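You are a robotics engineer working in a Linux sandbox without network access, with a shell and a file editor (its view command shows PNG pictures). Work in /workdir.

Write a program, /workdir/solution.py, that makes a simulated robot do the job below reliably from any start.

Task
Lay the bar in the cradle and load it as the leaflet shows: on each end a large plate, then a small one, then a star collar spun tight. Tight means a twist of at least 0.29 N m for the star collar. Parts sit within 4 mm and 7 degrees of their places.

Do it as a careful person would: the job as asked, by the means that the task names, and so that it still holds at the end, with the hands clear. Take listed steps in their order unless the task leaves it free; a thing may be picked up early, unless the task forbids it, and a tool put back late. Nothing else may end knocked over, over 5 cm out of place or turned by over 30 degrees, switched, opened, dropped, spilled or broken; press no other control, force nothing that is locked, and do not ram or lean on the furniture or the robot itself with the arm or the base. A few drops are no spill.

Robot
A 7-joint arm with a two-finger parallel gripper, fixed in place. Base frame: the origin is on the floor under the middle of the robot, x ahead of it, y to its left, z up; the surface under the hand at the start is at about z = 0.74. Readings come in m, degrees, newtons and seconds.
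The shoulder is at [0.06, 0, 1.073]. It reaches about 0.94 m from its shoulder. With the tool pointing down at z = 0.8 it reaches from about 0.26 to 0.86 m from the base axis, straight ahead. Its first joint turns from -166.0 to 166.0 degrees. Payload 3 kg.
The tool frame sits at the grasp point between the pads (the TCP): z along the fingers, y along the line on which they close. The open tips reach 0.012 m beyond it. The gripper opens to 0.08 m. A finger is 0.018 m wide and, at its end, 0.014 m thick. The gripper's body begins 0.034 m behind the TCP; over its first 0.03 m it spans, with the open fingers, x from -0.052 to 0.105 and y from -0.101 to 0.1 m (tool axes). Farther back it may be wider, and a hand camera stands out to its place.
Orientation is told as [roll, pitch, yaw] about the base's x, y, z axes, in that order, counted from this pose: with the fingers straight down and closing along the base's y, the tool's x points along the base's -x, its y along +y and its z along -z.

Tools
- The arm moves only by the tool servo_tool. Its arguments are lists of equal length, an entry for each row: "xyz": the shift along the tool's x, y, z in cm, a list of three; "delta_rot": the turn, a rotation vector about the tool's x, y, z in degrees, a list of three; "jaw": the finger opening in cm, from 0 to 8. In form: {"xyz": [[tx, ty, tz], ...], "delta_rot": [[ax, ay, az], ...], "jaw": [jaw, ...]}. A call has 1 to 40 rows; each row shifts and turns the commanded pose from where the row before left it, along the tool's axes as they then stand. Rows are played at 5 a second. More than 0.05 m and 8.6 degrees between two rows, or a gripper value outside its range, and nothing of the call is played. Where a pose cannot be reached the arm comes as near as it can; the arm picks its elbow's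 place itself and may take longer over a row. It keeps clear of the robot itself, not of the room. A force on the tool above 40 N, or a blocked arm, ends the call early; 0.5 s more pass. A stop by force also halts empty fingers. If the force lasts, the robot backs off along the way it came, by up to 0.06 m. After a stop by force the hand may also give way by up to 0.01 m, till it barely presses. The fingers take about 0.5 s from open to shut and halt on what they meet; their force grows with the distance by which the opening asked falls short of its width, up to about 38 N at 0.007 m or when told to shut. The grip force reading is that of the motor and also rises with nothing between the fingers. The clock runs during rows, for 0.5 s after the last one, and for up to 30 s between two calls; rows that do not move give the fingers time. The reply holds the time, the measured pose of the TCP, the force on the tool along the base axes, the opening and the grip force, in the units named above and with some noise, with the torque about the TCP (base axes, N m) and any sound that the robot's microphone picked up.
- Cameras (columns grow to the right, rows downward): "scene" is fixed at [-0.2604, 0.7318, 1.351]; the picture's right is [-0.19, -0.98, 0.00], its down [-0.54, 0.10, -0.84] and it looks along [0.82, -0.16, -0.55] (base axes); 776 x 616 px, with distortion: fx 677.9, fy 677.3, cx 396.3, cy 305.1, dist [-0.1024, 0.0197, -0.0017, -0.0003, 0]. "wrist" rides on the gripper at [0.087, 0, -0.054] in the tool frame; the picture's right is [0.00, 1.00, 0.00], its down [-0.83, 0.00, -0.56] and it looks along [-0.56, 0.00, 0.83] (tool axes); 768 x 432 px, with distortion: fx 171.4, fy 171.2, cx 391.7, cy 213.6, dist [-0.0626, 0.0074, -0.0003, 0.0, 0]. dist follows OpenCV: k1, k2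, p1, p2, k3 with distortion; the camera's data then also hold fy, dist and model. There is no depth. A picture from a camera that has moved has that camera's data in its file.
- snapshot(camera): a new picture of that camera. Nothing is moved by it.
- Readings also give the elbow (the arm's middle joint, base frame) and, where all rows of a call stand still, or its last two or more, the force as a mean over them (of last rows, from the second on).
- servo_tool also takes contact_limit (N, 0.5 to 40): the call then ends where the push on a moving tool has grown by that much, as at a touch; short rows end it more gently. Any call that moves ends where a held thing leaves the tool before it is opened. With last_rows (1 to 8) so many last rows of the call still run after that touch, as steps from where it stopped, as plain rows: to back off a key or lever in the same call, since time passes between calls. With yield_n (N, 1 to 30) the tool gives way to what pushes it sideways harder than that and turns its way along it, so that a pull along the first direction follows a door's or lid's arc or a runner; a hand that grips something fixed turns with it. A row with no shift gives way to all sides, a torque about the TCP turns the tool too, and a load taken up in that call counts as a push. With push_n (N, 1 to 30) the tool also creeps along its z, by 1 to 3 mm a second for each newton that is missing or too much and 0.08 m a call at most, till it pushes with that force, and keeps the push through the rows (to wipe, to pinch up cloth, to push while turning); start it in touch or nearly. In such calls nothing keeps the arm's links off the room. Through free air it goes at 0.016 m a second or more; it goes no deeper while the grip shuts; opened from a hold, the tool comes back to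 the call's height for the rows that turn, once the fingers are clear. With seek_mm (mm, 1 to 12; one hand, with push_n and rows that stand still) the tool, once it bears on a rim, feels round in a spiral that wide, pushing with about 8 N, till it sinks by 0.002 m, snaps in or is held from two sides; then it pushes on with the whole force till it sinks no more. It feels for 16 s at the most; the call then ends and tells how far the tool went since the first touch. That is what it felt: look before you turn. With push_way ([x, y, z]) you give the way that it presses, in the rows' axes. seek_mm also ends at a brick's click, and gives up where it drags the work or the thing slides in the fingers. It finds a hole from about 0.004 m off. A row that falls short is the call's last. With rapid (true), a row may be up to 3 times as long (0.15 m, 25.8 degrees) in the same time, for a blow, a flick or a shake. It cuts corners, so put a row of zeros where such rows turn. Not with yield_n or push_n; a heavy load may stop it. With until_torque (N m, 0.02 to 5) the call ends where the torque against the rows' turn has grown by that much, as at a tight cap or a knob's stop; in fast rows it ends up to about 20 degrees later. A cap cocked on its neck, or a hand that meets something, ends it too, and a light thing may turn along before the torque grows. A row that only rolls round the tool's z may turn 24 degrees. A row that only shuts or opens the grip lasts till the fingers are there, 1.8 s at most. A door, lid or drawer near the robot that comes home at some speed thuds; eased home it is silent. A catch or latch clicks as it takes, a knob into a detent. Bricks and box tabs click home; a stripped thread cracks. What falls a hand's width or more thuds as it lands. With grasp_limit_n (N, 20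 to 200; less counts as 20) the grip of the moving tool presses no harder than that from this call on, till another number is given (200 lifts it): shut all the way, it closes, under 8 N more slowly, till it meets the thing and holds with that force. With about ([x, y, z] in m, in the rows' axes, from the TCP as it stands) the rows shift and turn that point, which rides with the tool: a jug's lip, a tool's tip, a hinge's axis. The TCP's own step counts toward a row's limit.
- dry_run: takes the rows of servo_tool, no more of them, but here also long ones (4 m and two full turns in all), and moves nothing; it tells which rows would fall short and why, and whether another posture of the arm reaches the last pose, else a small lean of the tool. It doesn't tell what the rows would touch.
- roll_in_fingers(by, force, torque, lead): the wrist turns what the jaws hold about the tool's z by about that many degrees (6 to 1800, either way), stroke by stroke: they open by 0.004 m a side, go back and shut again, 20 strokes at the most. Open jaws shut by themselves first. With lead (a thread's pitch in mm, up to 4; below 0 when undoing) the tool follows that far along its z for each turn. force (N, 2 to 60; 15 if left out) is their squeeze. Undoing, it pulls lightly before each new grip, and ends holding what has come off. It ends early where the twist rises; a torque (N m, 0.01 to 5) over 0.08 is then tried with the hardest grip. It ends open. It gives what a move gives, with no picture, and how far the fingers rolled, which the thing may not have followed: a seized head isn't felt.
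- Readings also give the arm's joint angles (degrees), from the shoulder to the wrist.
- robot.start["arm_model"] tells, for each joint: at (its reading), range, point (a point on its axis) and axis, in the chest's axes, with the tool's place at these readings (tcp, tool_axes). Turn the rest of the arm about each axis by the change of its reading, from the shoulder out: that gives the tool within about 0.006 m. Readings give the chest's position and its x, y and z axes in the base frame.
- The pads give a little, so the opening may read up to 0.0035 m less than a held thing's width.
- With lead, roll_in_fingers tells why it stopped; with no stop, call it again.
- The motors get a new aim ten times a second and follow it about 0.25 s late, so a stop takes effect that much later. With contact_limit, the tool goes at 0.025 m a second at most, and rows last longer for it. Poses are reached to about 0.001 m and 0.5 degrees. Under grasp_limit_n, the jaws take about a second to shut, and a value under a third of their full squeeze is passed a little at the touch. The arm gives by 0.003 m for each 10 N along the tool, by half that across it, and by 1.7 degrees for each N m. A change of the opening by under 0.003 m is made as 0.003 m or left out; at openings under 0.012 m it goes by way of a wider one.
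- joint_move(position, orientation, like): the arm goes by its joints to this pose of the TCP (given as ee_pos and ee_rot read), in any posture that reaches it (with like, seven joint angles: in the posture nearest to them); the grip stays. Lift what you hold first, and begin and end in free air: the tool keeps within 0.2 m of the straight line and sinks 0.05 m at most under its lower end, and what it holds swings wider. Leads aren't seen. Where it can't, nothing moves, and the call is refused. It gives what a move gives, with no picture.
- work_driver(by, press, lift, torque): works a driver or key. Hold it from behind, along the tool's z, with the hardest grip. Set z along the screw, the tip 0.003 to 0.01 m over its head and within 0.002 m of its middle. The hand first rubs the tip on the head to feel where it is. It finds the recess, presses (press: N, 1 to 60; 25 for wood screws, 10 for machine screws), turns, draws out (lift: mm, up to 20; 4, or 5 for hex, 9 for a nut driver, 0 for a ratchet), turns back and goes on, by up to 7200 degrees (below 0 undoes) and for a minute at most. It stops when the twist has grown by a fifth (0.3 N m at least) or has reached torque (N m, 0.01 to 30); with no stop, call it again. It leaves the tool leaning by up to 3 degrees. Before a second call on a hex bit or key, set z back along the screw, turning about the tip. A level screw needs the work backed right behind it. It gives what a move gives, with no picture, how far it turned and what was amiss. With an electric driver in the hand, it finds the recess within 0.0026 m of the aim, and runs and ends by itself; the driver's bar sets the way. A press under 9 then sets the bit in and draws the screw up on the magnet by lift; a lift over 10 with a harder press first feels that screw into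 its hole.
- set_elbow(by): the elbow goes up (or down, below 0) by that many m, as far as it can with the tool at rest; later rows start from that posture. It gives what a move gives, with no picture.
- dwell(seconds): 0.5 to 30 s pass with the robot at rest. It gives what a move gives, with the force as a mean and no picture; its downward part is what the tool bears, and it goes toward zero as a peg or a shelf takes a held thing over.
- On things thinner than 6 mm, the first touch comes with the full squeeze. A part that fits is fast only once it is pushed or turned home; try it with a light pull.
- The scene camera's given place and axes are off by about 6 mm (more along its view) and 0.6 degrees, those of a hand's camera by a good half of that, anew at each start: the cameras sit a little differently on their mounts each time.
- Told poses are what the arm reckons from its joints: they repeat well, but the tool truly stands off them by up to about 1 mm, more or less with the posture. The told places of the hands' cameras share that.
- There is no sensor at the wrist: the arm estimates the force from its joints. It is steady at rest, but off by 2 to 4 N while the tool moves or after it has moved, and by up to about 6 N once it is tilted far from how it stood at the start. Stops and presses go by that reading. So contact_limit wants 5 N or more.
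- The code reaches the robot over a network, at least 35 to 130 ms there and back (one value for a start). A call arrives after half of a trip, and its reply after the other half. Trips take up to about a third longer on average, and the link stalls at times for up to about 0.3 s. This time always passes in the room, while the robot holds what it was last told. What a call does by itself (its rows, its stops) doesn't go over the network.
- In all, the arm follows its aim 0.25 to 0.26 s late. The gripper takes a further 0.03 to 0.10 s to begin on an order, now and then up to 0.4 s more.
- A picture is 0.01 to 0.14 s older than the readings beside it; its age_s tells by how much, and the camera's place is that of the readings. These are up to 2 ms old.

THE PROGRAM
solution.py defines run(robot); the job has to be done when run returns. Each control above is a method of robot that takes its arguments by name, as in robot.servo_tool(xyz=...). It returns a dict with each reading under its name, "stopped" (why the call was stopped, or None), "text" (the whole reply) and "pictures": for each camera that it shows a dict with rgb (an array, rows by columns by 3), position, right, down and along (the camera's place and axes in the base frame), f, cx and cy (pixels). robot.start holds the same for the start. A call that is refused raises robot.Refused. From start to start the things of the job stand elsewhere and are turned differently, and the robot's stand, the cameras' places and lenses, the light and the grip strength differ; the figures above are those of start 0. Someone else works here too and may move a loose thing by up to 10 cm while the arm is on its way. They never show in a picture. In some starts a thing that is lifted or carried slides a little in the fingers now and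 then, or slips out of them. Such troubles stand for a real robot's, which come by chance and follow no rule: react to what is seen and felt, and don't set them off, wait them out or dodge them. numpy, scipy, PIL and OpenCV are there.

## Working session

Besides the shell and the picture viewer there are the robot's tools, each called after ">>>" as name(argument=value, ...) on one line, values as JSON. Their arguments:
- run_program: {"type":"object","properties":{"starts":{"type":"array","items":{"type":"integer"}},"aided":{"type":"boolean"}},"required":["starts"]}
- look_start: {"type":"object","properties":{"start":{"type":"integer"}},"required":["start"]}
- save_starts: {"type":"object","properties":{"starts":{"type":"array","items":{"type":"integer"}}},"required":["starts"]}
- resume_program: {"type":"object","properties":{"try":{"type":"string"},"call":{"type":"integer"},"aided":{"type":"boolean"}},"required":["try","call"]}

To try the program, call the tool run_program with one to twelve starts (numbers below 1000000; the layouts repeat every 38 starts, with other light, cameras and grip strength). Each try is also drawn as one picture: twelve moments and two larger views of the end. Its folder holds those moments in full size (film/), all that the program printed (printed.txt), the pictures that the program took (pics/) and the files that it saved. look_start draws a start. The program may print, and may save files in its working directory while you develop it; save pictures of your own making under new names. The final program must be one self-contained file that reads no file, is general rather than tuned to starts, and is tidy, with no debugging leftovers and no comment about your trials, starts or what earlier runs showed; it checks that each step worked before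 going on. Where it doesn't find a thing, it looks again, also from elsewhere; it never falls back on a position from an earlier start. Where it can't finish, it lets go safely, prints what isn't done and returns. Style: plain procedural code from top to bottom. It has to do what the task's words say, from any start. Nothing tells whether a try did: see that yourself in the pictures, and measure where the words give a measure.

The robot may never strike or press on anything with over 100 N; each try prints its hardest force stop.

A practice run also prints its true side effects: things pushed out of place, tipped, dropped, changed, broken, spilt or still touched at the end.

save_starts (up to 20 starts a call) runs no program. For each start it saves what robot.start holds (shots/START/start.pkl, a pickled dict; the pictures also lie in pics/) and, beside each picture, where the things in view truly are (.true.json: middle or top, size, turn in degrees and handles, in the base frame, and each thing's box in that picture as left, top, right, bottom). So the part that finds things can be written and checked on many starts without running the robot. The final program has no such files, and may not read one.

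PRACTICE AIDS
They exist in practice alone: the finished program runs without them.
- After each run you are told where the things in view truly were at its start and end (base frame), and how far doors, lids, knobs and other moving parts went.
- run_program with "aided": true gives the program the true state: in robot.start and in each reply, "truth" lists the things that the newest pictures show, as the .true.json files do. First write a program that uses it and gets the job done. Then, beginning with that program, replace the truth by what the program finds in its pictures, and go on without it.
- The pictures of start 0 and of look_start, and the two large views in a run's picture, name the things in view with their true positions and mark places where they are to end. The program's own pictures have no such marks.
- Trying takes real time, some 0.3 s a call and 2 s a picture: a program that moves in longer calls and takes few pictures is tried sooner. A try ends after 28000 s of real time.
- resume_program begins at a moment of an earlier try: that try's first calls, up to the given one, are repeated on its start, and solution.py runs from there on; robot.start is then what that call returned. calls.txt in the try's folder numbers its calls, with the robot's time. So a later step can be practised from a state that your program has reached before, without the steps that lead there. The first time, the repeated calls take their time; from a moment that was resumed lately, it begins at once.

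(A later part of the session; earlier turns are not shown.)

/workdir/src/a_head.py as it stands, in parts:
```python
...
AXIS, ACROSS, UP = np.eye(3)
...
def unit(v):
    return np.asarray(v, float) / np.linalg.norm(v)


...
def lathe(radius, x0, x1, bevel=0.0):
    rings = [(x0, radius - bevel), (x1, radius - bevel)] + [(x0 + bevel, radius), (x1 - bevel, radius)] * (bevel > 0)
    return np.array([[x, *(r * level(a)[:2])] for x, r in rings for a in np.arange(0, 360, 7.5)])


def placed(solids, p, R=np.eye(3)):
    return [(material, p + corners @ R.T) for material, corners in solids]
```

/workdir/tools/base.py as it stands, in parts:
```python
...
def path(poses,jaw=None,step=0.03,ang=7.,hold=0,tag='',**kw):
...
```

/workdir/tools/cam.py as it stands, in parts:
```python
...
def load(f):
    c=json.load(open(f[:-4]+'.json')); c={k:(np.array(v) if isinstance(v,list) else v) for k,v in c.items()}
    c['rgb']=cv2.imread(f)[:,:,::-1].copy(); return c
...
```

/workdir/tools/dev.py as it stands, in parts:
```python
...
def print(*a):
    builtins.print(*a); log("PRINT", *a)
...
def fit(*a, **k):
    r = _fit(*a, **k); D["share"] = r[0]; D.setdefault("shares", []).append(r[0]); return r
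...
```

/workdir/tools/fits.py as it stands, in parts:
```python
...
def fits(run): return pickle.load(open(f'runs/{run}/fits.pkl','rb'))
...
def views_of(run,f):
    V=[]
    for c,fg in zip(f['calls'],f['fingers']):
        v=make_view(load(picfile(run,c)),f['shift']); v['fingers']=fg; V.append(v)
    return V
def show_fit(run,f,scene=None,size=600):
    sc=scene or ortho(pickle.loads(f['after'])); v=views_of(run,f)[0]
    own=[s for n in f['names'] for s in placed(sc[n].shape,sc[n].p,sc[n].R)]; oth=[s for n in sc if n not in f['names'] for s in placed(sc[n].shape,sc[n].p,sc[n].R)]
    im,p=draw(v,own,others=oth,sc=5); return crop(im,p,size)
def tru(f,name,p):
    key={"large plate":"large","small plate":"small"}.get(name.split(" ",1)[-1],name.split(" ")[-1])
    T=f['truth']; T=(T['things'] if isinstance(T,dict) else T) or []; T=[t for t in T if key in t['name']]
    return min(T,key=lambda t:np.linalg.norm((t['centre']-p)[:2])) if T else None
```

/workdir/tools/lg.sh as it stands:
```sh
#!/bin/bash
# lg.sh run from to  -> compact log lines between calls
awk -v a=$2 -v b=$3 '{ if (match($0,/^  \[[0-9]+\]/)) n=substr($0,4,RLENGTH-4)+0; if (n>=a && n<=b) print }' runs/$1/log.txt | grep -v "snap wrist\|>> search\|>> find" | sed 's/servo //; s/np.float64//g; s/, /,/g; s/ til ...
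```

View /workdir/runs/034_start17/film.png

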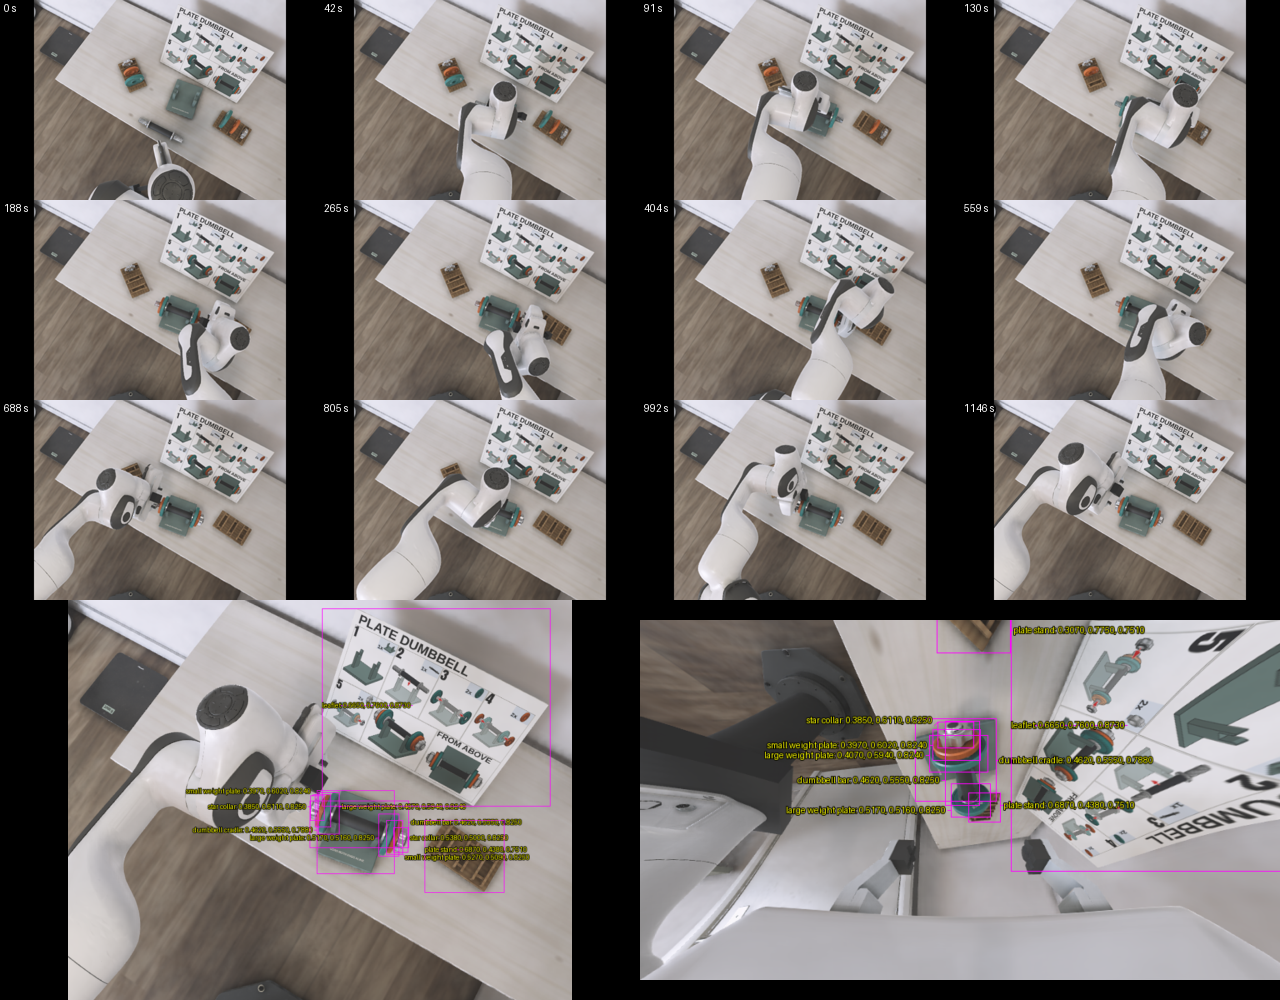

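```bash
cd /workdir && echo == 1; tools/lg.sh 034_start1 446 456 200; echo == 3; tools/lg.sh 034_start3 164 175 200; echo == 30; tools/lg.sh 034_start30 200 223 200
```

```text
== 1
  [446] n2 j7.8 t746 p [0.5457,0.47,0.8307] [-6.7,-20.8,139.4] F [2.0,-1.1,0.3] w 0.0779 0.1 q [42,40,-2,99,34,43,-123]  
  [447] n2 j7.8 t748 p [0.551,0.4612,0.8828] [-5.8,-20.8,138.6] F [0.7,-1.3,-0.1] w 0.0779 0.1 q [41,34,-2,99,31,48,-120]  
<< wring_collar 21.519947022659256
>> start_collar left collar call 447
>> take left collar 0.07 0.05 0.8245 call 447
  [448] n20 j7.0 t752 p [0.1491,0.6888,0.8954] [0.4,-15.0,146.5] F [1.0,0.3,0.4] w 0.07 0.0 q [78,35,3,97,18,44,-79]  
MEASURE#68 True 0.77 moved 0.5 left stand err ax 2.0 lat -0.6 z 0.0 yaw 0.6; left collar err ax 1.3 lat -0.6 z -0.0 yaw 87.6
MEASURE#69 True 0.84 moved 0.4 left collar err ax 1.2 lat -0.3 z -0.0 yaw 87.5
  [450] n4 j7.0 t756 p [0.1498,0.687,0.8178] [0.4,-15.0,146.5] F [1.1,0.2,0.0] w 0.07 0.0 q [76,42,5,97,18,36,-81]  
  [451] n2 j7.0 t757 p [0.1498,0.687,0.8179] [0.4,-15.0,146.5] F [0.8,0.2,0.0] w 0.07 0.0 q [76,42,5,97,18,36,-81]  
  [452] n6 j7.0 t760 p [0.1484,0.6874,0.7777] [0.4,-15.0,146.4] F [1.6,-0.4,-0.8] w 0.07 0.1 q [77,47,5,95,19,34,-82]  
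  [453] n2 j0.0 t761 p [0.1483,0.6873,0.7776] [0.4,-15.0,146.4] F [1.6,-0.6,-0.7] w 0.0506 34.1 q [77,47,5,95,19,34,-82]  
  [454] n5 j0.0 t762 p [0.1493,0.6874,0.831] [0.3,-15.0,146.4] F [1.4,0.1,-0.8] w 0.0 10.6 q [77,41,5,97,18,37,-80] STOP row 5: the held thing left the tool
PRINT TROUBLE the left collar slipped out of the fingers
  [455] n4 j8.0 t764 p [0.1487,0.6873,0.9296] [0.3,-15.0,146.4] F [0.9,-0.3,-0.3] w 0.0801 0.0 q [76,31,5,98,16,47,-77]  
>> look_round call 456
== 3
  [164] n10 j0.0 t240 p [0.4548,0.491,0.854] [0.1,0.1,50.6] F [-7.4,6.2,2.3] w 0.0 20.7 q [50,31,1,109,0,40,1]  
  [165] n5 j0.0 t242 p [0.4522,0.4924,0.9153] [0.2,0.1,50.4] F [1.5,0.7,0.0] w 0.0 20.7 q [50,24,1,109,0,47,1]  
>> distance_out left small plate call 165
MEASURE#52 True 0.63 moved 0.2 cradle err ax 2.4 lat -0.6 z 0.0 yaw -0.4; bar err ax 1.1 lat 0.9 z -0.5 yaw -0.4
MEASURE#53 True 0.55 moved 2.5 left small plate err ax -1.9 lat 0.3 z 0.5 yaw -0.4
<< distance_out 0.08252042913012855
>> start_collar right collar call 166
>> take right collar 0.07 0.05 0.8245 call 166
  [167] n23 j7.0 t248 p [0.7938,0.049,0.8942] [0.2,-15.1,96.6] F [-0.4,0.4,-0.7] w 0.0701 0.1 q [-3,46,5,76,13,60,-103]  
MEASURE#54 True 0.96 moved 0.3 right stand err ax 1.1 lat 1.0 z 0.0 yaw -0.6; right collar err ax 0.7 lat 0.8 z 0.0 yaw 89.4
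MEASURE#55 True 1.00 moved 0.3 right collar err ax 0.6 lat 0.6 z 0.0 yaw 89.4
  [169] n4 j7.0 t252 p [0.7922,0.0481,0.8172] [-0.3,-14.9,96.7] F [-0.4,-0.3,-0.7] w 0.0701 0.0 q [-2,52,4,77,15,53,-105]  
  [170] n2 j7.0 t253 p [0.792,0.0485,0.8182] [-0.3,-15.0,96.2] F [-0.2,-0.3,-1.0] w 0.0701 0.1 q [-2,52,4,77,15,53,-105]  
  [171] n6 j7.0 t255 p [0.7914,0.0476,0.7778] [-0.3,-15.0,96.7] F [-0.5,0.0,-0.9] w 0.0701 0.1 q [-2,57,4,75,15,50,-106]  
  [172] n2 j0.0 t256 p [0.7913,0.0476,0.7777] [-0.2,-15.0,96.7] F [-0.6,0.1,-0.8] w 0.0506 29.7 q [-2,57,4,75,15,50,-106]  
  [173] n5 j0.0 t258 p [0.7914,0.0475,0.8301] [-0.2,-14.9,96.7] F [0.7,0.7,-2.2] w 0.0506 29.9 q [-2,51,4,77,14,54,-105]  
>> start_on_bar right collar 0.128 0.11 0.05 call 173
  [174] n16 j0.0 t260 p [0.707,0.2021,0.8565] [-7.7,-16.4,122.0] F [-0.5,1.2,-0.4] w 0.0 22.2 q [3,38,13,99,15,43,-119] STOP row 8: the held thing left the tool
PRINT TROUBLE row 8: the held thing left the tool
  [175] n3 j8.0 t261 p [0.7068,0.2022,0.9295] [-7.7,-16.5,122.0] F [0.3,-0.8,0.2] w 0.08 0.0 q [2,31,14,99,15,50,-117]  
== 30
  [200] n7 j0.0 t352 p [0.5761,0.5112,0.8959] [22.6,46.7,-7.2] F [-0.4,-0.5,0.0] w 0.0505 34.4 q [21,59,21,63,30,80,42]  
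MEASURE#61 True 0.62/0.51/0.56 moved 0.7 right collar err ax 0.9 lat -0.8 z -16.6 yaw 39.6
MEASURE#62 False 0.43 moved 0.0 cradle err ax -2.8 lat 0.1 z 0.0 yaw 0.2; bar err ax -1.5 lat -0.4 z -0.5 yaw 0.2
<< search [((0.43),[0.456,0.566,0.74],-24),((0.11),[0.33,0.59,0.74],-4),((0.08),[0.456,0.404,0.74],-44)]
<< find [((0.43),[0.457,0.566,0.74],-24)]
  [202] n3 j0.0 t354 p [0.5768,0.5115,0.8413] [22.7,48.8,-6.3] F [0.1,2.1,-1.3] w 0.0505 34.3 q [22,67,20,56,30,82,40]  
  [203] n2 j0.0 t355 p [0.5776,0.5124,0.8422] [23.4,48.8,-5.7] F [-1.5,-0.3,-1.7] w 0.0505 34.1 q [22,67,20,56,30,82,40]  
  [204] n7 j0.0 t357 p [0.5647,0.5161,0.8426] [23.2,48.4,-6.2] F [7.0,-3.4,-2.7] w 0.0505 33.8 q [22,64,21,62,31,78,39]  
  [205] n5 j0.0 t359 p [0.5772,0.5109,0.8416] [23.2,48.9,-6.0] F [-0.9,0.0,-1.0] w 0.0505 33.8 q [22,67,20,57,30,82,40]  
  [206] n7 j0.0 t361 p [0.5771,0.5114,0.8955] [23.2,48.9,-6.0] F [-1.0,-0.3,-0.1] w 0.0505 33.7 q [21,61,21,59,31,84,42]  
MEASURE#63 True 0.56/0.37/0.61 moved 10.1 right collar err ax 1.6 lat -0.1 z -27.0 yaw 35.2
MEASURE#64 False 0.47 moved 0.0 cradle err ax -2.5 lat 0.2 z 0.0 yaw 0.3; bar err ax -1.2 lat -0.3 z -0.5 yaw 0.3
<< search [((0.45),[0.457,0.566,0.74],-24),((0.12),[0.331,0.59,0.74],-4),((0.1),[0.445,0.416,0.74],-44)]
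<< find [((0.47),[0.456,0.566,0.74],-24)]
  [208] n3 j0.0 t364 p [0.5791,0.5144,0.8543] [23.2,49.2,-6.0] F [0.6,-0.6,-1.7] w 0.0505 34.0 q [22,67,21,55,30,83,41]  
  [209] n2 j0.0 t364 p [0.5789,0.5146,0.8539] [23.9,49.2,-5.5] F [-0.4,-1.5,-1.7] w 0.0505 34.2 q [22,66,21,55,30,83,41]  
  [210] n8 j0.0 t367 p [0.5662,0.52,0.8546] [23.7,49.3,-5.4] F [5.6,-2.9,-1.6] w 0.0505 34.4 q [22,64,21,59,30,81,40]  
  [211] n5 j0.0 t368 p [0.5785,0.5149,0.8538] [23.8,49.7,-5.1] F [-0.7,0.4,0.1] w 0.0505 34.3 q [22,67,21,54,30,84,41]  
  [212] n7 j0.0 t370 p [0.5773,0.5113,0.9059] [23.8,49.7,-5.1] F [-0.1,0.4,-0.1] w 0.0505 34.2 q [21,61,22,58,30,85,43]  
MEASURE#65 True 0.60/0.54/0.64 moved 9.6 right collar err ax 1.8 lat -1.0 z -36.1 yaw 32.7
MEASURE#66 False 0.50 moved 0.0 cradle err ax -2.9 lat -0.1 z 0.0 yaw 0.4; bar err ax -1.5 lat -0.6 z -0.5 yaw 0.4
<< search [((0.49),[0.456,0.566,0.74],-24),((0.12),[0.33,0.59,0.74],-4)]
<< find [((0.5),[0.456,0.566,0.74],-24)]
  [214] n3 j0.0 t373 p [0.578,0.5153,0.8676] [23.0,49.2,-6.1] F [-1.6,0.8,-0.3] w 0.0505 34.3 q [22,65,21,56,30,83,42]  
  [215] n2 j0.0 t374 p [0.5784,0.5139,0.8675] [23.8,49.1,-5.6] F [-1.5,0.5,1.0] w 0.0505 33.6 q [21,65,21,56,30,83,41]  
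  [216] n8 j0.0 t376 p [0.5625,0.5216,0.8679] [23.7,49.6,-5.1] F [-1.1,-0.6,0.8] w 0.0505 34.6 q [22,63,22,60,31,81,41]  
  [217] n4 j0.0 t378 p [0.5558,0.524,0.868] [23.7,49.7,-5.1] F [-0.5,0.1,0.1] w 0.0505 33.4 q [22,62,22,62,31,80,41]  
  [218] n6 j0.0 t379 p [0.5591,0.5325,0.8669] [0.9,52.0,-23.3] F [0.8,0.5,2.5] w 0.0505 33.9 q [30,81,20,24,25,102,61]  out of reach,approached as far as the arm can: row 4 (row 4: the arm is stretche
  [219] n2 j6.6 t380 p [0.5591,0.5325,0.8669] [0.9,52.0,-23.3] F [0.5,0.5,1.5] w 0.0657 0.1 q [30,81,20,24,25,102,61]  
  [220] n3 j6.6 t381 p [0.559,0.5329,0.9146] [0.9,52.0,-23.3] F [0.3,0.5,1.1] w 0.0657 0.1 q [27,72,22,35,25,100,62]  
>> spin_collar right collar call 220
  [221] n30 j6.6 t388 p [0.4882,0.5518,0.909] [-0.1,0.2,156.6] F [-0.2,1.5,0.0] w 0.0657 0.1 q [24,42,35,90,-27,57,-89]  
>> distance_out right collar call 221
MEASURE#67 False 0.42 moved 0.0 cradle err ax -2.7 lat -0.2 z 0.0 yaw 0.4; bar err ax -1.4 lat -0.8 z -0.5 yaw 0.4
<< search [((0.41),[0.456,0.566,0.74],-24)]
<< find [((0.42),[0.457,0.568,0.74],-24)]
MEASURE#68 False 0.23 moved 0.0 right collar err ax 66.5 lat 25.0 z 75.5 yaw -8.6
PRINT TROUBLE the right collar is not on the bar
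  [223] n1 j6.6 t391 p [0.4876,0.5516,0.9302] [-0.1,0.1,156.6] F [0.2,0.9,-0.5] w 0.0657 0.0 q [24,40,36,89,-26,59,-90]  
```

```bash
cd /workdir && for r in runs/034_*; do echo "== $r"; grep "MEASURE.* [0-9.]*/[0-9.]*/" $r/log.txt | sed 's/MEASURE//; s/True //; s/ tilt.*//; s/ yaw.*//; s/ err//; s/right /R/; s/left /L/; s/ plate//; s/moved /m/' | awk '{printf "%s | ", $0} END {print ""}' | cut -c1-1500; done
```

```text
== runs/034_start1
#3 0.61/0.40/0.34 m0.4 bar ax 1.5 lat -0.8 z 0.5 | #8 0.89/0.90/0.71 m1.9 Rlarge ax -1.0 lat 1.1 z 1.2 | #14 0.86/0.88/0.76 m0.4 Llarge ax 1.0 lat -0.5 z 0.9 | #20 0.99/0.95/0.88 m2.1 Rsmall ax -0.6 lat 2.5 z -0.9 | #22 0.96/0.94/0.81 m0.3 Rsmall ax -0.6 lat 2.0 z -1.8 | #24 0.99/0.95/0.84 m0.5 Rsmall ax -0.9 lat 2.5 z -2.2 | #26 0.98/0.92/0.70 m0.4 Rsmall ax -0.2 lat 2.5 z -2.0 | #28 0.94/0.96/0.86 m0.4 Rsmall ax -0.6 lat 2.5 z -1.9 | #30 0.95/0.93/0.71 m0.2 Rsmall ax -0.6 lat 2.5 z -2.3 | #38 0.90/0.91/0.94 m5.9 Lsmall ax 0.7 lat -3.4 z -5.4 | #40 0.89/0.74/0.38 m1.8 Lsmall ax 1.3 lat -2.5 z -3.0 | #42 0.92/0.90/0.61 m0.6 Lsmall ax 1.2 lat -3.0 z -2.8 | #44 0.93/0.93/0.73 m0.3 Lsmall ax 0.7 lat -2.7 z -2.6 | #46 0.91/0.89/0.58 m0.4 Lsmall ax 1.6 lat -2.6 z -2.0 | #54 0.97/0.56/0.39 m0.8 Rcollar ax -0.5 lat 1.1 z 0.5 | 
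== runs/034_start11
#5 0.54/0.44/0.36 m1.7 bar ax -0.0 lat -0.1 z 1.6 | #10 0.96/0.96/0.66 m1.8 Rlarge ax -0.6 lat 0.4 z 0.9 | #16 0.94/0.89/0.83 m0.2 Llarge ax 0.4 lat -0.3 z 0.2 | #22 0.89/0.90/0.83 m2.7 Rsmall ax -0.4 lat 1.5 z -1.4 | #24 0.92/0.90/0.63 m0.7 Rsmall ax 0.5 lat 1.7 z -1.8 | #26 0.91/0.95/0.87 m0.5 Rsmall ax 0.5 lat 2.3 z -2.8 | #28 0.91/0.96/0.79 m1.4 Rsmall ax 0.1 lat 2.5 z -3.6 | #30 0.91/0.91/0.45 m0.9 Rsmall ax 0.3 lat 2.5 z -3.0 | #32 0.90/0.93/0.59 m0.6 Rsmall ax 0.7 lat 2.2 z -3.0 | #34 0.92/0.95/0.51 m0.4 Rsmall ax 0.1 lat 2.1 z -2.1 | #42 0.89/0.89/0.91 m2.4 Lsmall ax 0.0 lat -1.4 z -1.4 | #50 0.88/0.23/0.38 m0.5 Rcollar ax 0.6 lat -0.4 z -0.3 | #66 0.81/0.71/0.33 m1.3 Lcollar ax 0.6 lat -0.0 z 0.2 | 
== runs/034_start17
#1 0.58/0.42/0.28 m1.0 bar ax -0.5 lat -0.3 z 0.9 | #6 0.89/0.91/0.71 m1.9 Rlarge ax 0.1 lat -0.3 z 0.6 | #12 0.87/0.88/0.59 m0.8 Llarge ax -0.7 lat 0.4 z 0.3 | #18 0.96/0.98/0.86 m2.3 Rsmall ax -0.1 lat 0.9 z -2.7 | #20 0.96/0.92/0.68 m0.5 Rsmall ax 0.2 lat 2.0 z -2.4 | #28 0.92/0.90/0.86 m1.8 Lsmall ax 0.7 lat 0.8 z -0.8 | #36 0.91/0.57/0.29 m0.7 Rcollar ax 0.6 lat 0.4 z -0.2 | #52 0.96/0.39/0.30 m0.2 Lcollar ax -1.0 lat 0.3 z -0.6 | 
== runs/034_start20
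#7 0.58/0.39/0.35 m1.1 bar ax 1.2 lat -0.7 z 1.0 | #12 0.83/0.86/0.48 m0.8 Rlarge ax 0.1 lat -0.5 z 1.0 | #18 0.86/0.86/0.54 m2.2 Llarge ax -0.5 lat -0.5 z 0.5 | #24 0.95/0.90/0.67 m1.8 Rsmall ax 0.3 lat 1.0 z -1.6 | #32 0.92/0.88/0.76 m1.5 Lsmall ax -0.5 lat 1.2 z -1.9 | #40 0.90/0.55/0.31 m0.6 Rcollar ax -0.0 lat 0.4 z 0.5 | 
== runs/034_start3
#5 0.58/0.26/0.25 m1.5 bar ax 0.4 lat -0.3 z 0.6 | #7 0.59/0.26/0.27 m0.2 bar ax 0.9 lat 0.5 z 1.5 | #9 0.62/0.28/0.30 m0.7 bar ax 0.6 lat 0.1 z 1.8 | #14 0.91/0.87/0.54 m1.6 Rlarge ax 0.0 lat 0.7 z 0.0 | #20 0.89/0.89/0.83 m0.7 Llarge ax 0.4 lat -0.6 z 0.1 | #26 0.88/0.89/0.88 m1.9 Rsmall ax 0.3 lat 2.2 z -1.8 | #28 0.89/0.89/0.86 m0.5 Rsmall ax -0.2 lat 2.9 z -2.1 | #30 0.89/0.89/0.52 m0.5 Rsmall ax 0.6 lat 3.1 z -2.3 | #32 0.89/0.90/0.88 m0.4 Rsmall ax -0.4 lat 3.2 z -1.7 | #34 0.87/0.88/0.88 m0.4 Rsmall ax 0.4 lat 2.9 z -2.7 | #36 0.88/0.88/0.63 m0.3 Rsmall ax -0.6 lat 2.9 z -1.9 | #38 0.89/0.90/0.57 m0.3 Rsmall ax 0.6 lat 2.9 z -2.0 | #46 0.91/0.91/0.89 m2.5 Lsmall ax -0.1 lat -2.0 z -1.2 | #48 0.90/0.89/0.77 m0.8 Lsmall ax -0.0 lat -2.2 z -2.7 | 
== runs/034_start30
#6 0.58/0.35/0.39 m0.3 bar ax 0.3 lat -0.5 z 0.3 | #11 0.84/0.81/0.58 m2.2 Rlarge ax 0.8 lat 0.3 z 0.4 | #17 0.86/0.87/0.59 m0.9 Llarge ax -0.6 lat -0.6 z 0.3 | #23 0.91/0.88/0.84 m2.2 Rsmall ax 0.8 lat 1.1 z -2.0 | #31 0.85/0.88/0.73 m2.1 Lsmall ax -0.2 lat -0.7 z -1.7 | #39 0.51/0.65/0.55 m5.1 Rcollar ax -2.4 lat -0.0 z -4.5 | #41 0.66/0.50/0.52 m0.7 Rcollar ax -3.1 lat -0.8 z -5.2 | #43 0.45/0.44/0.59 m9.6 Rcollar ax -4.5 lat -0.5 z -13.9 | #45 0.45/0.34/0.32 m1.1 Rcollar ax -3.0 lat -0.2 z -15.5 | #47 0.73/0.59/0.54 m0.8 Rcollar ax -1.2 lat -0.8 z -15.9 | #49 0.75/0.37/0.51 m0.1 Rcollar ax -1.0 lat -0.1 z -16.0 | #51 0.79/0.58/0.59 m0.3 Rcollar ax -0.3 lat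 -0.8 z -15.7 | #53 0.76/0.59/0.56 m0.1 Rcollar ax -0.3 lat -0.7 z -16.2 | #55 0.75/0.60/0.56 m0.2 Rcollar ax -0.6 lat 0.4 z -15.7 | #57 0.80/0.62/0.56 m0.4 Rcollar ax -0.4 lat -0.3 z -16.0 | #59 0.78/0.66/0.60 m1.3 Rcollar ax 0.1 lat 0.2 z -16.0 | #61 0.62/0.51/0.56 m0.7 Rcollar ax 0.9 lat -0.8 z -16.6 | #63 0.56/0.37/0.61 m10.1 Rcollar ax 1.6 lat -0.1 z -27.0 | #65 0.60/0.54/0.64 m9.6 Rcollar ax 1.8 lat -1.0 z -36.1 | 
== runs/034_start4
#1 0.56/0.38/0.36 m0.7 bar ax -0.2 lat 0.4 z 0.9 | #6 0.88/0.88/0.46 m1.5 Rlarge ax -0.2 lat 0.0 z 0.8 | #12 0.85/0.87/0.50 m0.8 Llarge ax 0.0 lat 0.1 z 0.2 | #18 0.90/0.89/0.66 m1.8 Rsmall ax -0.9 lat 1.1 z -0.6 | #26 0.88/0.89/0.66 m2.0 Lsmall ax -0.1 lat -1.5 z -0.7 | #34 0.88/0.62/0.35 m0.3 Rcollar ax -1.2 lat 0.4 z 0.4 | #50 0.60/0.33/0.42 m1.2 Lcollar ax 0.2 lat 0.4 z -0.2 | 
== runs/034_start5
#3 0.65/0.40/0.39 m0.7 bar ax 0.8 lat 0.5 z 0.5 | #8 0.89/0.91/0.78 m1.1 Rlarge ax -0.1 lat -0.2 z 0.3 | #14 0.85/0.87/0.64 m0.3 Llarge ax -0.2 lat -0.4 z 0.6 | #20 0.93/0.90/0.77 m2.0 Rsmall ax -0.3 lat 1.4 z -1.6 | #22 0.95/0.89/0.78 m0.8 Rsmall ax -0.0 lat 1.9 z -2.9 | #24 0.96/0.92/0.78 m0.4 Rsmall ax 0.6 lat 2.2 z -2.1 | #26 0.95/0.91/0.62 m0.5 Rsmall ax 0.1 lat 2.1 z -2.8 | #28 0.97/0.93/0.77 m0.3 Rsmall ax -0.4 lat 2.0 z -2.5 | #30 0.94/0.89/0.46 m0.4 Rsmall ax 0.2 lat 2.6 z -3.2 | #32 0.95/0.88/0.76 m0.2 Rsmall ax 0.1 lat 2.3 z -2.3 | #34 0.93/0.87/0.56 m0.2 Rsmall ax 0.2 lat 1.9 z -2.4 | #36 0.90/0.88/0.79 m0.4 Rsmall ax -0.2 lat 1.7 z -2.7 | #38 0.97/0.91/0.80 m0.2 Rsmall ax 0.3 lat 2.5 z -3.1 | #40 0.93/0.90/0.67 m0.6 Rsmall ax 0.3 lat 2.0 z -3.0 | #42 0.92/0.91/0.73 m0.6 Rsmall ax 0.4 lat 2.2 z -2.6 | #44 0.91/0.88/0.44 m0.3 Rsmall ax -0.0 lat 1.5 z -2.9 | #52 0.89/0.89/0.81 m2.2 Lsmall ax 0.1 lat -1.1 z -1.5 | #54 0.93/0.89/0.79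 m1.3 Lsmall ax -0.5 lat -2.2 z -2.9 | #56 0.91/0.90/0.77 m0.5 Lsmall ax 0.3 lat -2.2 z -3.0 | #58 0.90/0.90/0.46 m0.3 Lsmall ax -0.3 lat -1.5 z -3.6 | #60 0.88/0.89/0.57 m0.2 Lsmall ax 0.3 lat -2.3 z -3.3 | #62 0.91/0.90/0.61 m0.1 Lsmall ax 0.0 lat -1.7 z -3.0 | #64 0.88/0.90/0.54 m0.1 Lsmall ax 0.3 lat -1.6 z -2.8 | #66 0.91/0.90/0.60 m0.1 Lsmall ax -0.2 lat -2.3 z -3.5 | #68 0.89/0.89/0.50 m0.3 Lsmall ax 0.1 lat -1.6 z -3.6 | #70 0.89/0.90/0.74 m0.3 Lsmall ax -0.7 lat -1.9 z -4.0 | #72 0.89/0.89/0.47 m0.4 Lsmall ax -0.2 lat -1.6 z -3.3 
== runs/034_start6
#5 0.61/0.36/0.30 m0.8 bar ax -0.6 lat 0.5 z 0.8 | #10 0.89/0.90/0.79 m1.5 Rlarge ax 1.5 lat 1.5 z 0.5 | #16 0.87/0.88/0.74 m0.1 Llarge ax -1.6 lat -1.7 z 0.3 | #22 0.89/0.91/0.90 m2.3 Rsmall ax 0.6 lat 2.4 z -1.2 | #24 0.91/0.93/0.79 m0.6 Rsmall ax 1.4 lat 2.8 z -1.5 | #26 0.89/0.81/0.69 m0.6 Rsmall ax 0.6 lat 3.0 z -2.7 | #28 0.91/0.89/0.76 m0.2 Rsmall ax 1.0 lat 2.8 z -2.3 | #30 0.92/0.89/0.74 m0.3 Rsmall ax 0.9 lat 2.6 z -2.5 | #32 0.90/0.90/0.53 m0.3 Rsmall ax 1.2 lat 3.0 z -2.1 | #34 0.91/0.87/0.64 m0.3 Rsmall ax 1.5 lat 3.3 z -2.6 | #42 0.89/0.91/0.77 m1.9 Lsmall ax -0.8 lat -2.5 z -1.1 | #50 0.92/0.90/0.23 m0.6 Rcollar ax 0.8 lat -0.4 z 0.4 | #66 0.84/0.34/0.36 m1.3 Lcollar ax 1.5 lat 0.2 z 1.1 | 
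== runs/034_start7
#3 0.60/0.41/0.35 m0.2 bar ax 1.2 lat 0.1 z 0.6 | #8 0.88/0.88/0.48 m0.9 Rlarge ax -1.3 lat 1.1 z 0.1 | #14 0.88/0.90/0.63 m0.3 Llarge ax 0.4 lat -0.5 z -0.3 | #20 0.94/0.96/0.84 m1.8 Rsmall ax -1.0 lat 2.7 z -1.8 | #22 0.92/0.90/0.59 m0.6 Rsmall ax -1.2 lat 3.2 z -2.7 | #24 0.89/0.93/0.84 m0.4 Rsmall ax -0.8 lat 3.6 z -2.8 | #26 0.88/0.94/0.82 m2.1 Rsmall ax -0.5 lat 4.2 z -4.5 | #28 0.92/0.93/0.47 m1.1 Rsmall ax -1.0 lat 3.8 z -3.4 | #30 0.95/0.92/0.53 m0.6 Rsmall ax -1.3 lat 2.9 z -3.4 | #32 0.90/0.92/0.73 m0.5 Rsmall ax -1.2 lat 2.8 z -2.5 | #40 0.91/0.88/0.68 m1.8 Lsmall ax 1.2 lat -1.8 z -1.6 | #48 0.83/0.46/0.44 m0.3 Rcollar ax -0.5 lat 0.4 z -0.0 | #64 0.95/0.41/0.41 m0.9 Lcollar ax 0.0 lat 0.5 z 0.5 | 
== runs/034_start8
#5 0.62/0.39/0.37 m1.0 bar ax 0.2 lat 0.4 z 0.8 | #10 0.88/0.88/0.62 m2.6 Rlarge ax -0.6 lat -0.3 z 0.3 | #16 0.86/0.87/0.46 m1.0 Llarge ax 0.5 lat 0.7 z 0.3 | #22 0.95/0.93/0.64 m2.3 Rsmall ax -0.4 lat 0.1 z -1.5 | #24 0.97/0.91/0.92 m0.9 Rsmall ax -0.7 lat 0.9 z -1.9 | #26 0.94/0.87/0.53 m0.3 Rsmall ax -0.5 lat 1.1 z -2.6 | #28 0.95/0.91/0.91 m0.4 Rsmall ax -1.2 lat 2.0 z -2.2 | #30 0.96/0.90/0.63 m0.1 Rsmall ax -0.8 lat 1.6 z -2.3 | #32 0.95/0.89/0.86 m0.2 Rsmall ax -0.7 lat 1.4 z -2.0 | #34 0.95/0.91/0.71 m0.2 Rsmall ax -0.8 lat 2.0 z -2.2 | #42 0.90/0.91/0.82 m2.7 Lsmall ax 0.5 lat -1.3 z -1.1 | #50 0.83/0.87/0.34 m1.1 Rcollar ax -1.1 lat 0.4 z -0.5 | #70 0.49/0.96/0.49 m2.2 Lcollar ax -0.9 lat 1.2 z -0.7 | 
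== runs/034_start9
#5 0.58/0.44/0.28 m0.9 bar ax 0.3 lat 0.0 z 0.9 | #10 0.85/0.86/0.65 m2.5 Rlarge ax 0.5 lat -0.4 z 0.1 | #16 0.86/0.88/0.84 m0.8 Llarge ax 0.3 lat -0.2 z -0.1 | #22 0.90/0.92/0.74 m2.3 Rsmall ax -0.2 lat 1.1 z -1.2 | #24 0.90/0.92/0.89 m1.0 Rsmall ax 0.0 lat 2.0 z -2.1 | #26 0.91/0.92/0.78 m0.3 Rsmall ax 0.4 lat 2.3 z -3.1 | #28 0.92/0.86/0.47 m0.3 Rsmall ax 0.1 lat 1.9 z -2.9 | #30 0.91/0.93/0.57 m0.3 Rsmall ax 0.7 lat 1.9 z -2.8 | #32 0.91/0.92/0.81 m0.3 Rsmall ax -0.3 lat 1.7 z -3.1 | #34 0.92/0.91/0.74 m0.3 Rsmall ax 0.5 lat 2.2 z -2.8 | #36 0.92/0.93/0.80 m0.2 Rsmall ax 0.4 lat 1.7 z -3.1 | #38 0.91/0.91/0.62 m0.2 Rsmall ax 0.9 lat 1.7 z -3.1 | #40 0.89/0.91/0.58 m0.2 Rsmall ax 0.4 lat 1.9 z -2.7 | #42 0.91/0.85/0.44 m0.2 Rsmall ax 0.6 lat 1.7 z -3.0 | #44 0.92/0.93/0.76 m0.4 Rsmall ax 0.2 lat 1.8 z -2.9 | #46 0.92/0.87/0.60 m0.3 Rsmall ax 0.7 lat 2.1 z -3.1 | #54 0.90/0.89/0.81 m2.9 Lsmall ax -0.4 lat -0.8 z -1.4 | #56 0.90/0.88/0.75 m1.0 Lsmall ax -0.1 lat -1.5 z -2.8 | #58 0.91/0.89/0.80 m0.4 Lsmall ax -0.3 lat -1.7 z -3.3 | #60 0.90/0.90/0.73 m0.3 Lsmall ax -0.6 lat -2.1 z -3.0 | #62 0.90/0.90/0.55 m0.4 Lsmall ax -0.2 lat -1.9 z -3.5 | #70 0.89/0.54/0.35 m1.1 Rcollar ax 0.0 lat 0.0 z 0.3 | 
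```

```bash
cd /workdir && cat tools/fits.py; python - <<'E'
import json
T=json.load(open('shots/0/pics/000_scene.true.json')) if __import__('os').path.exists('shots/0/pics/000_scene.true.json') else None
import glob; print(glob.glob('shots/0/**',recursive=True))
T=T['things'] if isinstance(T,dict) else T
for t in (T or []): print({k:v for k,v in t.items() if k in('name','size')})
E
```

```text
import sys,glob,pickle,os; sys.path.insert(0,'tools')
exec(open('tools/vis.py').read())
for f in ('d_motion','e_scene','f_job'): exec(open(f'src/{f}.py').read())
if os.path.exists('src/g_run.py'): exec(open('src/g_run.py').read())
_C={}
def picfile(run,call):
    if run not in _C:
        snaps=[int(l.split()[0]) for l in open(f'runs/{run}/calls.txt') if 'snapshot' in l]
        fs=sorted(f for f in glob.glob(f'runs/{run}/pics/*.png') if not os.path.basename(f).startswith('000'))
        _C[run]=dict(zip(snaps,fs))
    return _C[run][call]
def fits(run): return pickle.load(open(f'runs/{run}/fits.pkl','rb'))
def ortho(sc):
    for t in sc.values(): t.R=Rotation.from_matrix(t.R).as_matrix()
    return sc
def views_of(run,f):
    V=[]
    for c,fg in zip(f['calls'],f['fingers']):
        v=make_view(load(picfile(run,c)),f['shift']); v['fingers']=fg; V.append(v)
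    return V
def show_fit(run,f,scene=None,size=600):
    sc=scene or ortho(pickle.loads(f['after'])); v=views_of(run,f)[0]
    own=[s for n in f['names'] for s in placed(sc[n].shape,sc[n].p,sc[n].R)]; oth=[s for n in sc if n not in f['names'] for s in placed(sc[n].shape,sc[n].p,sc[n].R)]
    im,p=draw(v,own,others=oth,sc=5); return crop(im,p,size)
def tru(f,name,p):
    key={"large plate":"large","small plate":"small"}.get(name.split(" ",1)[-1],name.split(" ")[-1])
    T=f['truth']; T=(T['things'] if isinstance(T,dict) else T) or []; T=[t for t in T if key in t['name']]
    return min(T,key=lambda t:np.linalg.norm((t['centre']-p)[:2])) if T else None
['shots/0/', 'shots/0/start.pkl', 'shots/0/pics', 'shots/0/pics/000_wrist.true.json', 'shots/0/pics/000_scene.png', 'shots/0/pics/000_wrist.json', 'shots/0/pics/000_scene.json', 'shots/0/pics/000_scene.true.json', 'shots/0/pics/000_wrist.png']
{'name': 'dumbbell cradle', 'size': [0.13, 0.16, 0.097]}
{'name': 'dumbbell bar', 'size': [0.044, 0.044, 0.216]}
{'name': 'large weight plate', 'size': [0.092, 0.092, 0.013]}
{'name': 'small weight plate', 'size': [0.073, 0.073, 0.012]}
{'name': 'large weight plate', 'size': [0.092, 0.092, 0.013]}
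{'name': 'small weight plate', 'size': [0.073, 0.073, 0.012]}
{'name': 'star collar', 'size': [0.048, 0.051, 0.018]}
{'name': 'star collar', 'size': [0.048, 0.051, 0.018]}
{'name': 'plate stand', 'size': [0.16, 0.09, 0.022]}
```

```bash
cd /workdir && cat > /tmp/cal.py <<'E'
exec(open('tools/fits.py').read())
S=[]
for run in sorted(os.path.basename(r) for r in glob.glob('runs/034_*')):
    seen=set()
    for i,f in enumerate(fits(run)):
        n=f['names'][0]
        if 'shifts' in f['k'] and 'small' in n and n not in seen:
            seen.add(n); sc=pickle.loads(f['before']); S.append((run,i,f,sc,views_of(run,f),np.array(tru(f,n,sc[n].p)['centre'])))
def errs(shape,fr,spans=(10,8,6,4,3,2,2),it=2):
    E=[]
    for run,i,f,sc,V,c in S:
        n=f['names'][0]; t=sc[n]; oth=[s for m in sc if m!=n for s in placed(sc[m].shape,sc[m].p,sc[m].R)]
        p,R=t.p,t.R; sh=0
        for _ in range(it if shape else 0): sh,p,R=fit(V,shape,p,R,fr,oth,spans)
        look_=unit((t.p-V[0]['eye'])*[1,1,0]); d=(p-c)*1e3
        E.append([sh,d@look_,d@np.cross(UP,look_),d[2]])
    E=np.array(E); return 'mean',E.mean(0).round(2),'sd',E.std(0).round(2)
print('prior',*errs(None,0))
for r in (0.0365,0.036,0.0355):
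  for h in (0.006,0.0057):
    for b in (0.0015,0.0025):
        print(r,h,b,*errs([("orange", lathe(r, -h, h, bevel=b))],(0.3,3,3,0,.5,.5)))
run,i,f,sc,V,c=S[0]; sc[f['names'][0]].p=c
a=show_fit(run,f,sc); b=show_fit(run,f)
cv2.imwrite('out/m.png',np.hstack([a,b])[...,::-1])
E
python /tmp/cal.py
```

```text
prior mean [ 0.   -0.2   0.04 -0.16] sd [0.   0.79 0.55 0.39]
0.0365 0.006 0.0015 mean [ 0.91  1.93  0.13 -2.1 ] sd [0.03 0.61 0.58 0.42]
0.0365 0.006 0.0025 mean [ 0.92  1.3   0.12 -1.42] sd [0.03 0.6  0.58 0.43]
0.0365 0.0057 0.0015 mean [0.89 0.02 0.12 1.  ] sd [0.03 0.6  0.58 0.48]
0.0365 0.0057 0.0025 mean [ 0.89 -0.62  0.12  1.82] sd [0.03 0.6  0.58 0.47]
0.036 0.006 0.0015 mean [ 0.91  1.36  0.12 -1.95] sd [0.02 0.6  0.58 0.49]
0.036 0.006 0.0025 mean [ 0.93  0.66  0.12 -1.21] sd [0.03 0.59 0.58 0.47]
0.036 0.0057 0.0015 mean [ 0.89 -0.59  0.12  1.07] sd [0.03 0.61 0.58 0.44]
0.036 0.0057 0.0025 mean [ 0.9  -1.22  0.12  1.83] sd [0.03 0.61 0.58 0.5 ]
0.0355 0.006 0.0015 mean [ 0.91  0.75  0.13 -2.01] sd [0.02 0.62 0.57 0.46]
0.0355 0.006 0.0025 mean [ 0.93  0.1   0.12 -1.26] sd [0.02 0.64 0.57 0.52]
0.0355 0.0057 0.0015 mean [ 0.9  -1.16  0.13  1.13] sd [0.03 0.61 0.58 0.43]
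0.0355 0.0057 0.0025 mean [ 0.91 -1.81  0.12  1.89] sd [0.04 0.62 0.57 0.5 ]
```

```bash
cd /workdir && cat > /tmp/v.py <<'E'
exec(open('tools/fits.py').read())
ims=[]
for run,i in (('034_start30',39),('034_start8',70),('034_start4',50)):
    f=fits(run)[i]; sc=pickle.loads(f['before']); ims.append(show_fit(run,f,sc,420))
row2=[]
for run,i in (('034_start30',39),('034_start8',70),('034_start4',50)):
    f=fits(run)[i]; row2.append(show_fit(run,f,None,420))
cv2.imwrite('out/m.png',np.vstack([np.hstack(ims),np.hstack(row2)])[...,::-1])
E
python /tmp/v.py; tools/lg.sh 034_start30 126 140 190
```

```text
MEASURE#35 True 0.61 moved 0.0 cradle err ax 1.7 lat 1.2 z 0.0 yaw 0.9; bar err ax -0.1 lat 0.5 z -0.5 yaw 0.9
MEASURE#36 True 0.56 moved 1.9 left small plate err ax -2.4 lat -0.4 z 0.5 yaw 0.9
<< distance_out 0.0819231396557496
>> start_collar right collar call 126
>> take right collar 0.07 0.05 0.8245 call 126
  [127] n23 j7.0 t228 p [0.8267,0.3415,0.8971] [-0.2,35.2,151.4] F [0.6,2.5,-0.8] w 0.0701 0.1 q [26,59,4,58,-44,50,-99]  
MEASURE#37 True 0.87 moved 2.5 right stand err ax 0.3 lat 0.6 z 0.0 yaw 0.0; right collar err ax -0.1 lat 1.1 z -0.0 yaw -89.0
MEASURE#38 True 0.71 moved 0.5 right collar err ax -0.2 lat 0.7 z 0.0 yaw -89.1
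  [129] n4 j7.0 t232 p [0.8261,0.3447,0.8166] [-0.2,35.2,151.9] F [-1.6,0.6,0.6] w 0.0701 0.1 q [27,69,2,53,-45,46,-96]  
  [130] n2 j7.0 t233 p [0.8262,0.3446,0.8169] [0.5,34.9,152.2] F [0.1,0.7,0.8] w 0.0701 0.1 q [27,69,2,52,-44,47,-97]  
  [131] n5 j7.0 t236 p [0.8268,0.344,0.7775] [-0.1,34.8,151.9] F [0.1,1.2,1.8] w 0.0701 0.2 q [27,75,2,48,-44,45,-96]  
  [132] n2 j0.0 t237 p [0.8268,0.344,0.7774] [-0.1,34.7,151.9] F [0.6,1.6,1.8] w 0.0505 34.4 q [27,75,2,48,-44,45,-96]  
  [133] n5 j0.0 t239 p [0.8266,0.3441,0.8298] [-0.1,34.7,151.9] F [0.6,2.5,-3.3] w 0.0505 33.9 q [27,67,2,54,-44,46,-97]  
>> start_on_bar right collar 0.128 0.11 0.05 call 133
  [134] n30 j0.0 t245 p [0.5813,0.5126,0.8805] [18.4,33.6,-12.5] F [1.9,-0.7,-1.2] w 0.0505 33.7 q [25,52,16,73,27,66,41]  
MEASURE#39 True 0.51/0.65/0.55 moved 5.1 right collar err ax -2.4 lat -0.0 z -4.5 yaw -1.5
MEASURE#40 True 0.52 moved 2.2 cradle err ax 0.0 lat -0.2 z 0.0 yaw 0.6; bar err ax -1.8 lat -1.0 z -0.5 yaw 0.6
  [136] n3 j0.0 t247 p [0.5765,0.5115,0.8345] [18.3,35.3,-12.7] F [0.4,-0.3,-2.3] w 0.0505 33.3 q [25,56,17,72,27,64,40]  
  [137] n2 j0.0 t248 p [0.5768,0.5132,0.8346] [18.3,35.3,-12.7] F [-1.2,0.8,-0.1] w 0.0505 33.9 q [25,56,17,72,27,64,40]  
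  [138] n7 j0.0 t250 p [0.567,0.516,0.8353] [18.7,34.7,-12.5] F [12.1,-2.6,-2.6] w 0.0505 34.1 q [25,55,17,75,28,62,39]  
  [139] n5 j0.0 t252 p [0.5772,0.5121,0.8353] [18.7,35.4,-12.0] F [-2.4,2.1,-1.1] w 0.0505 33.8 q [25,56,17,72,27,65,39]  
  [140] n7 j0.0 t254 p [0.577,0.512,0.8841] [18.7,35.4,-12.0] F [0.2,-0.4,-2.5] w 0.0505 33.8 q [24,52,17,73,27,68,41]  
```

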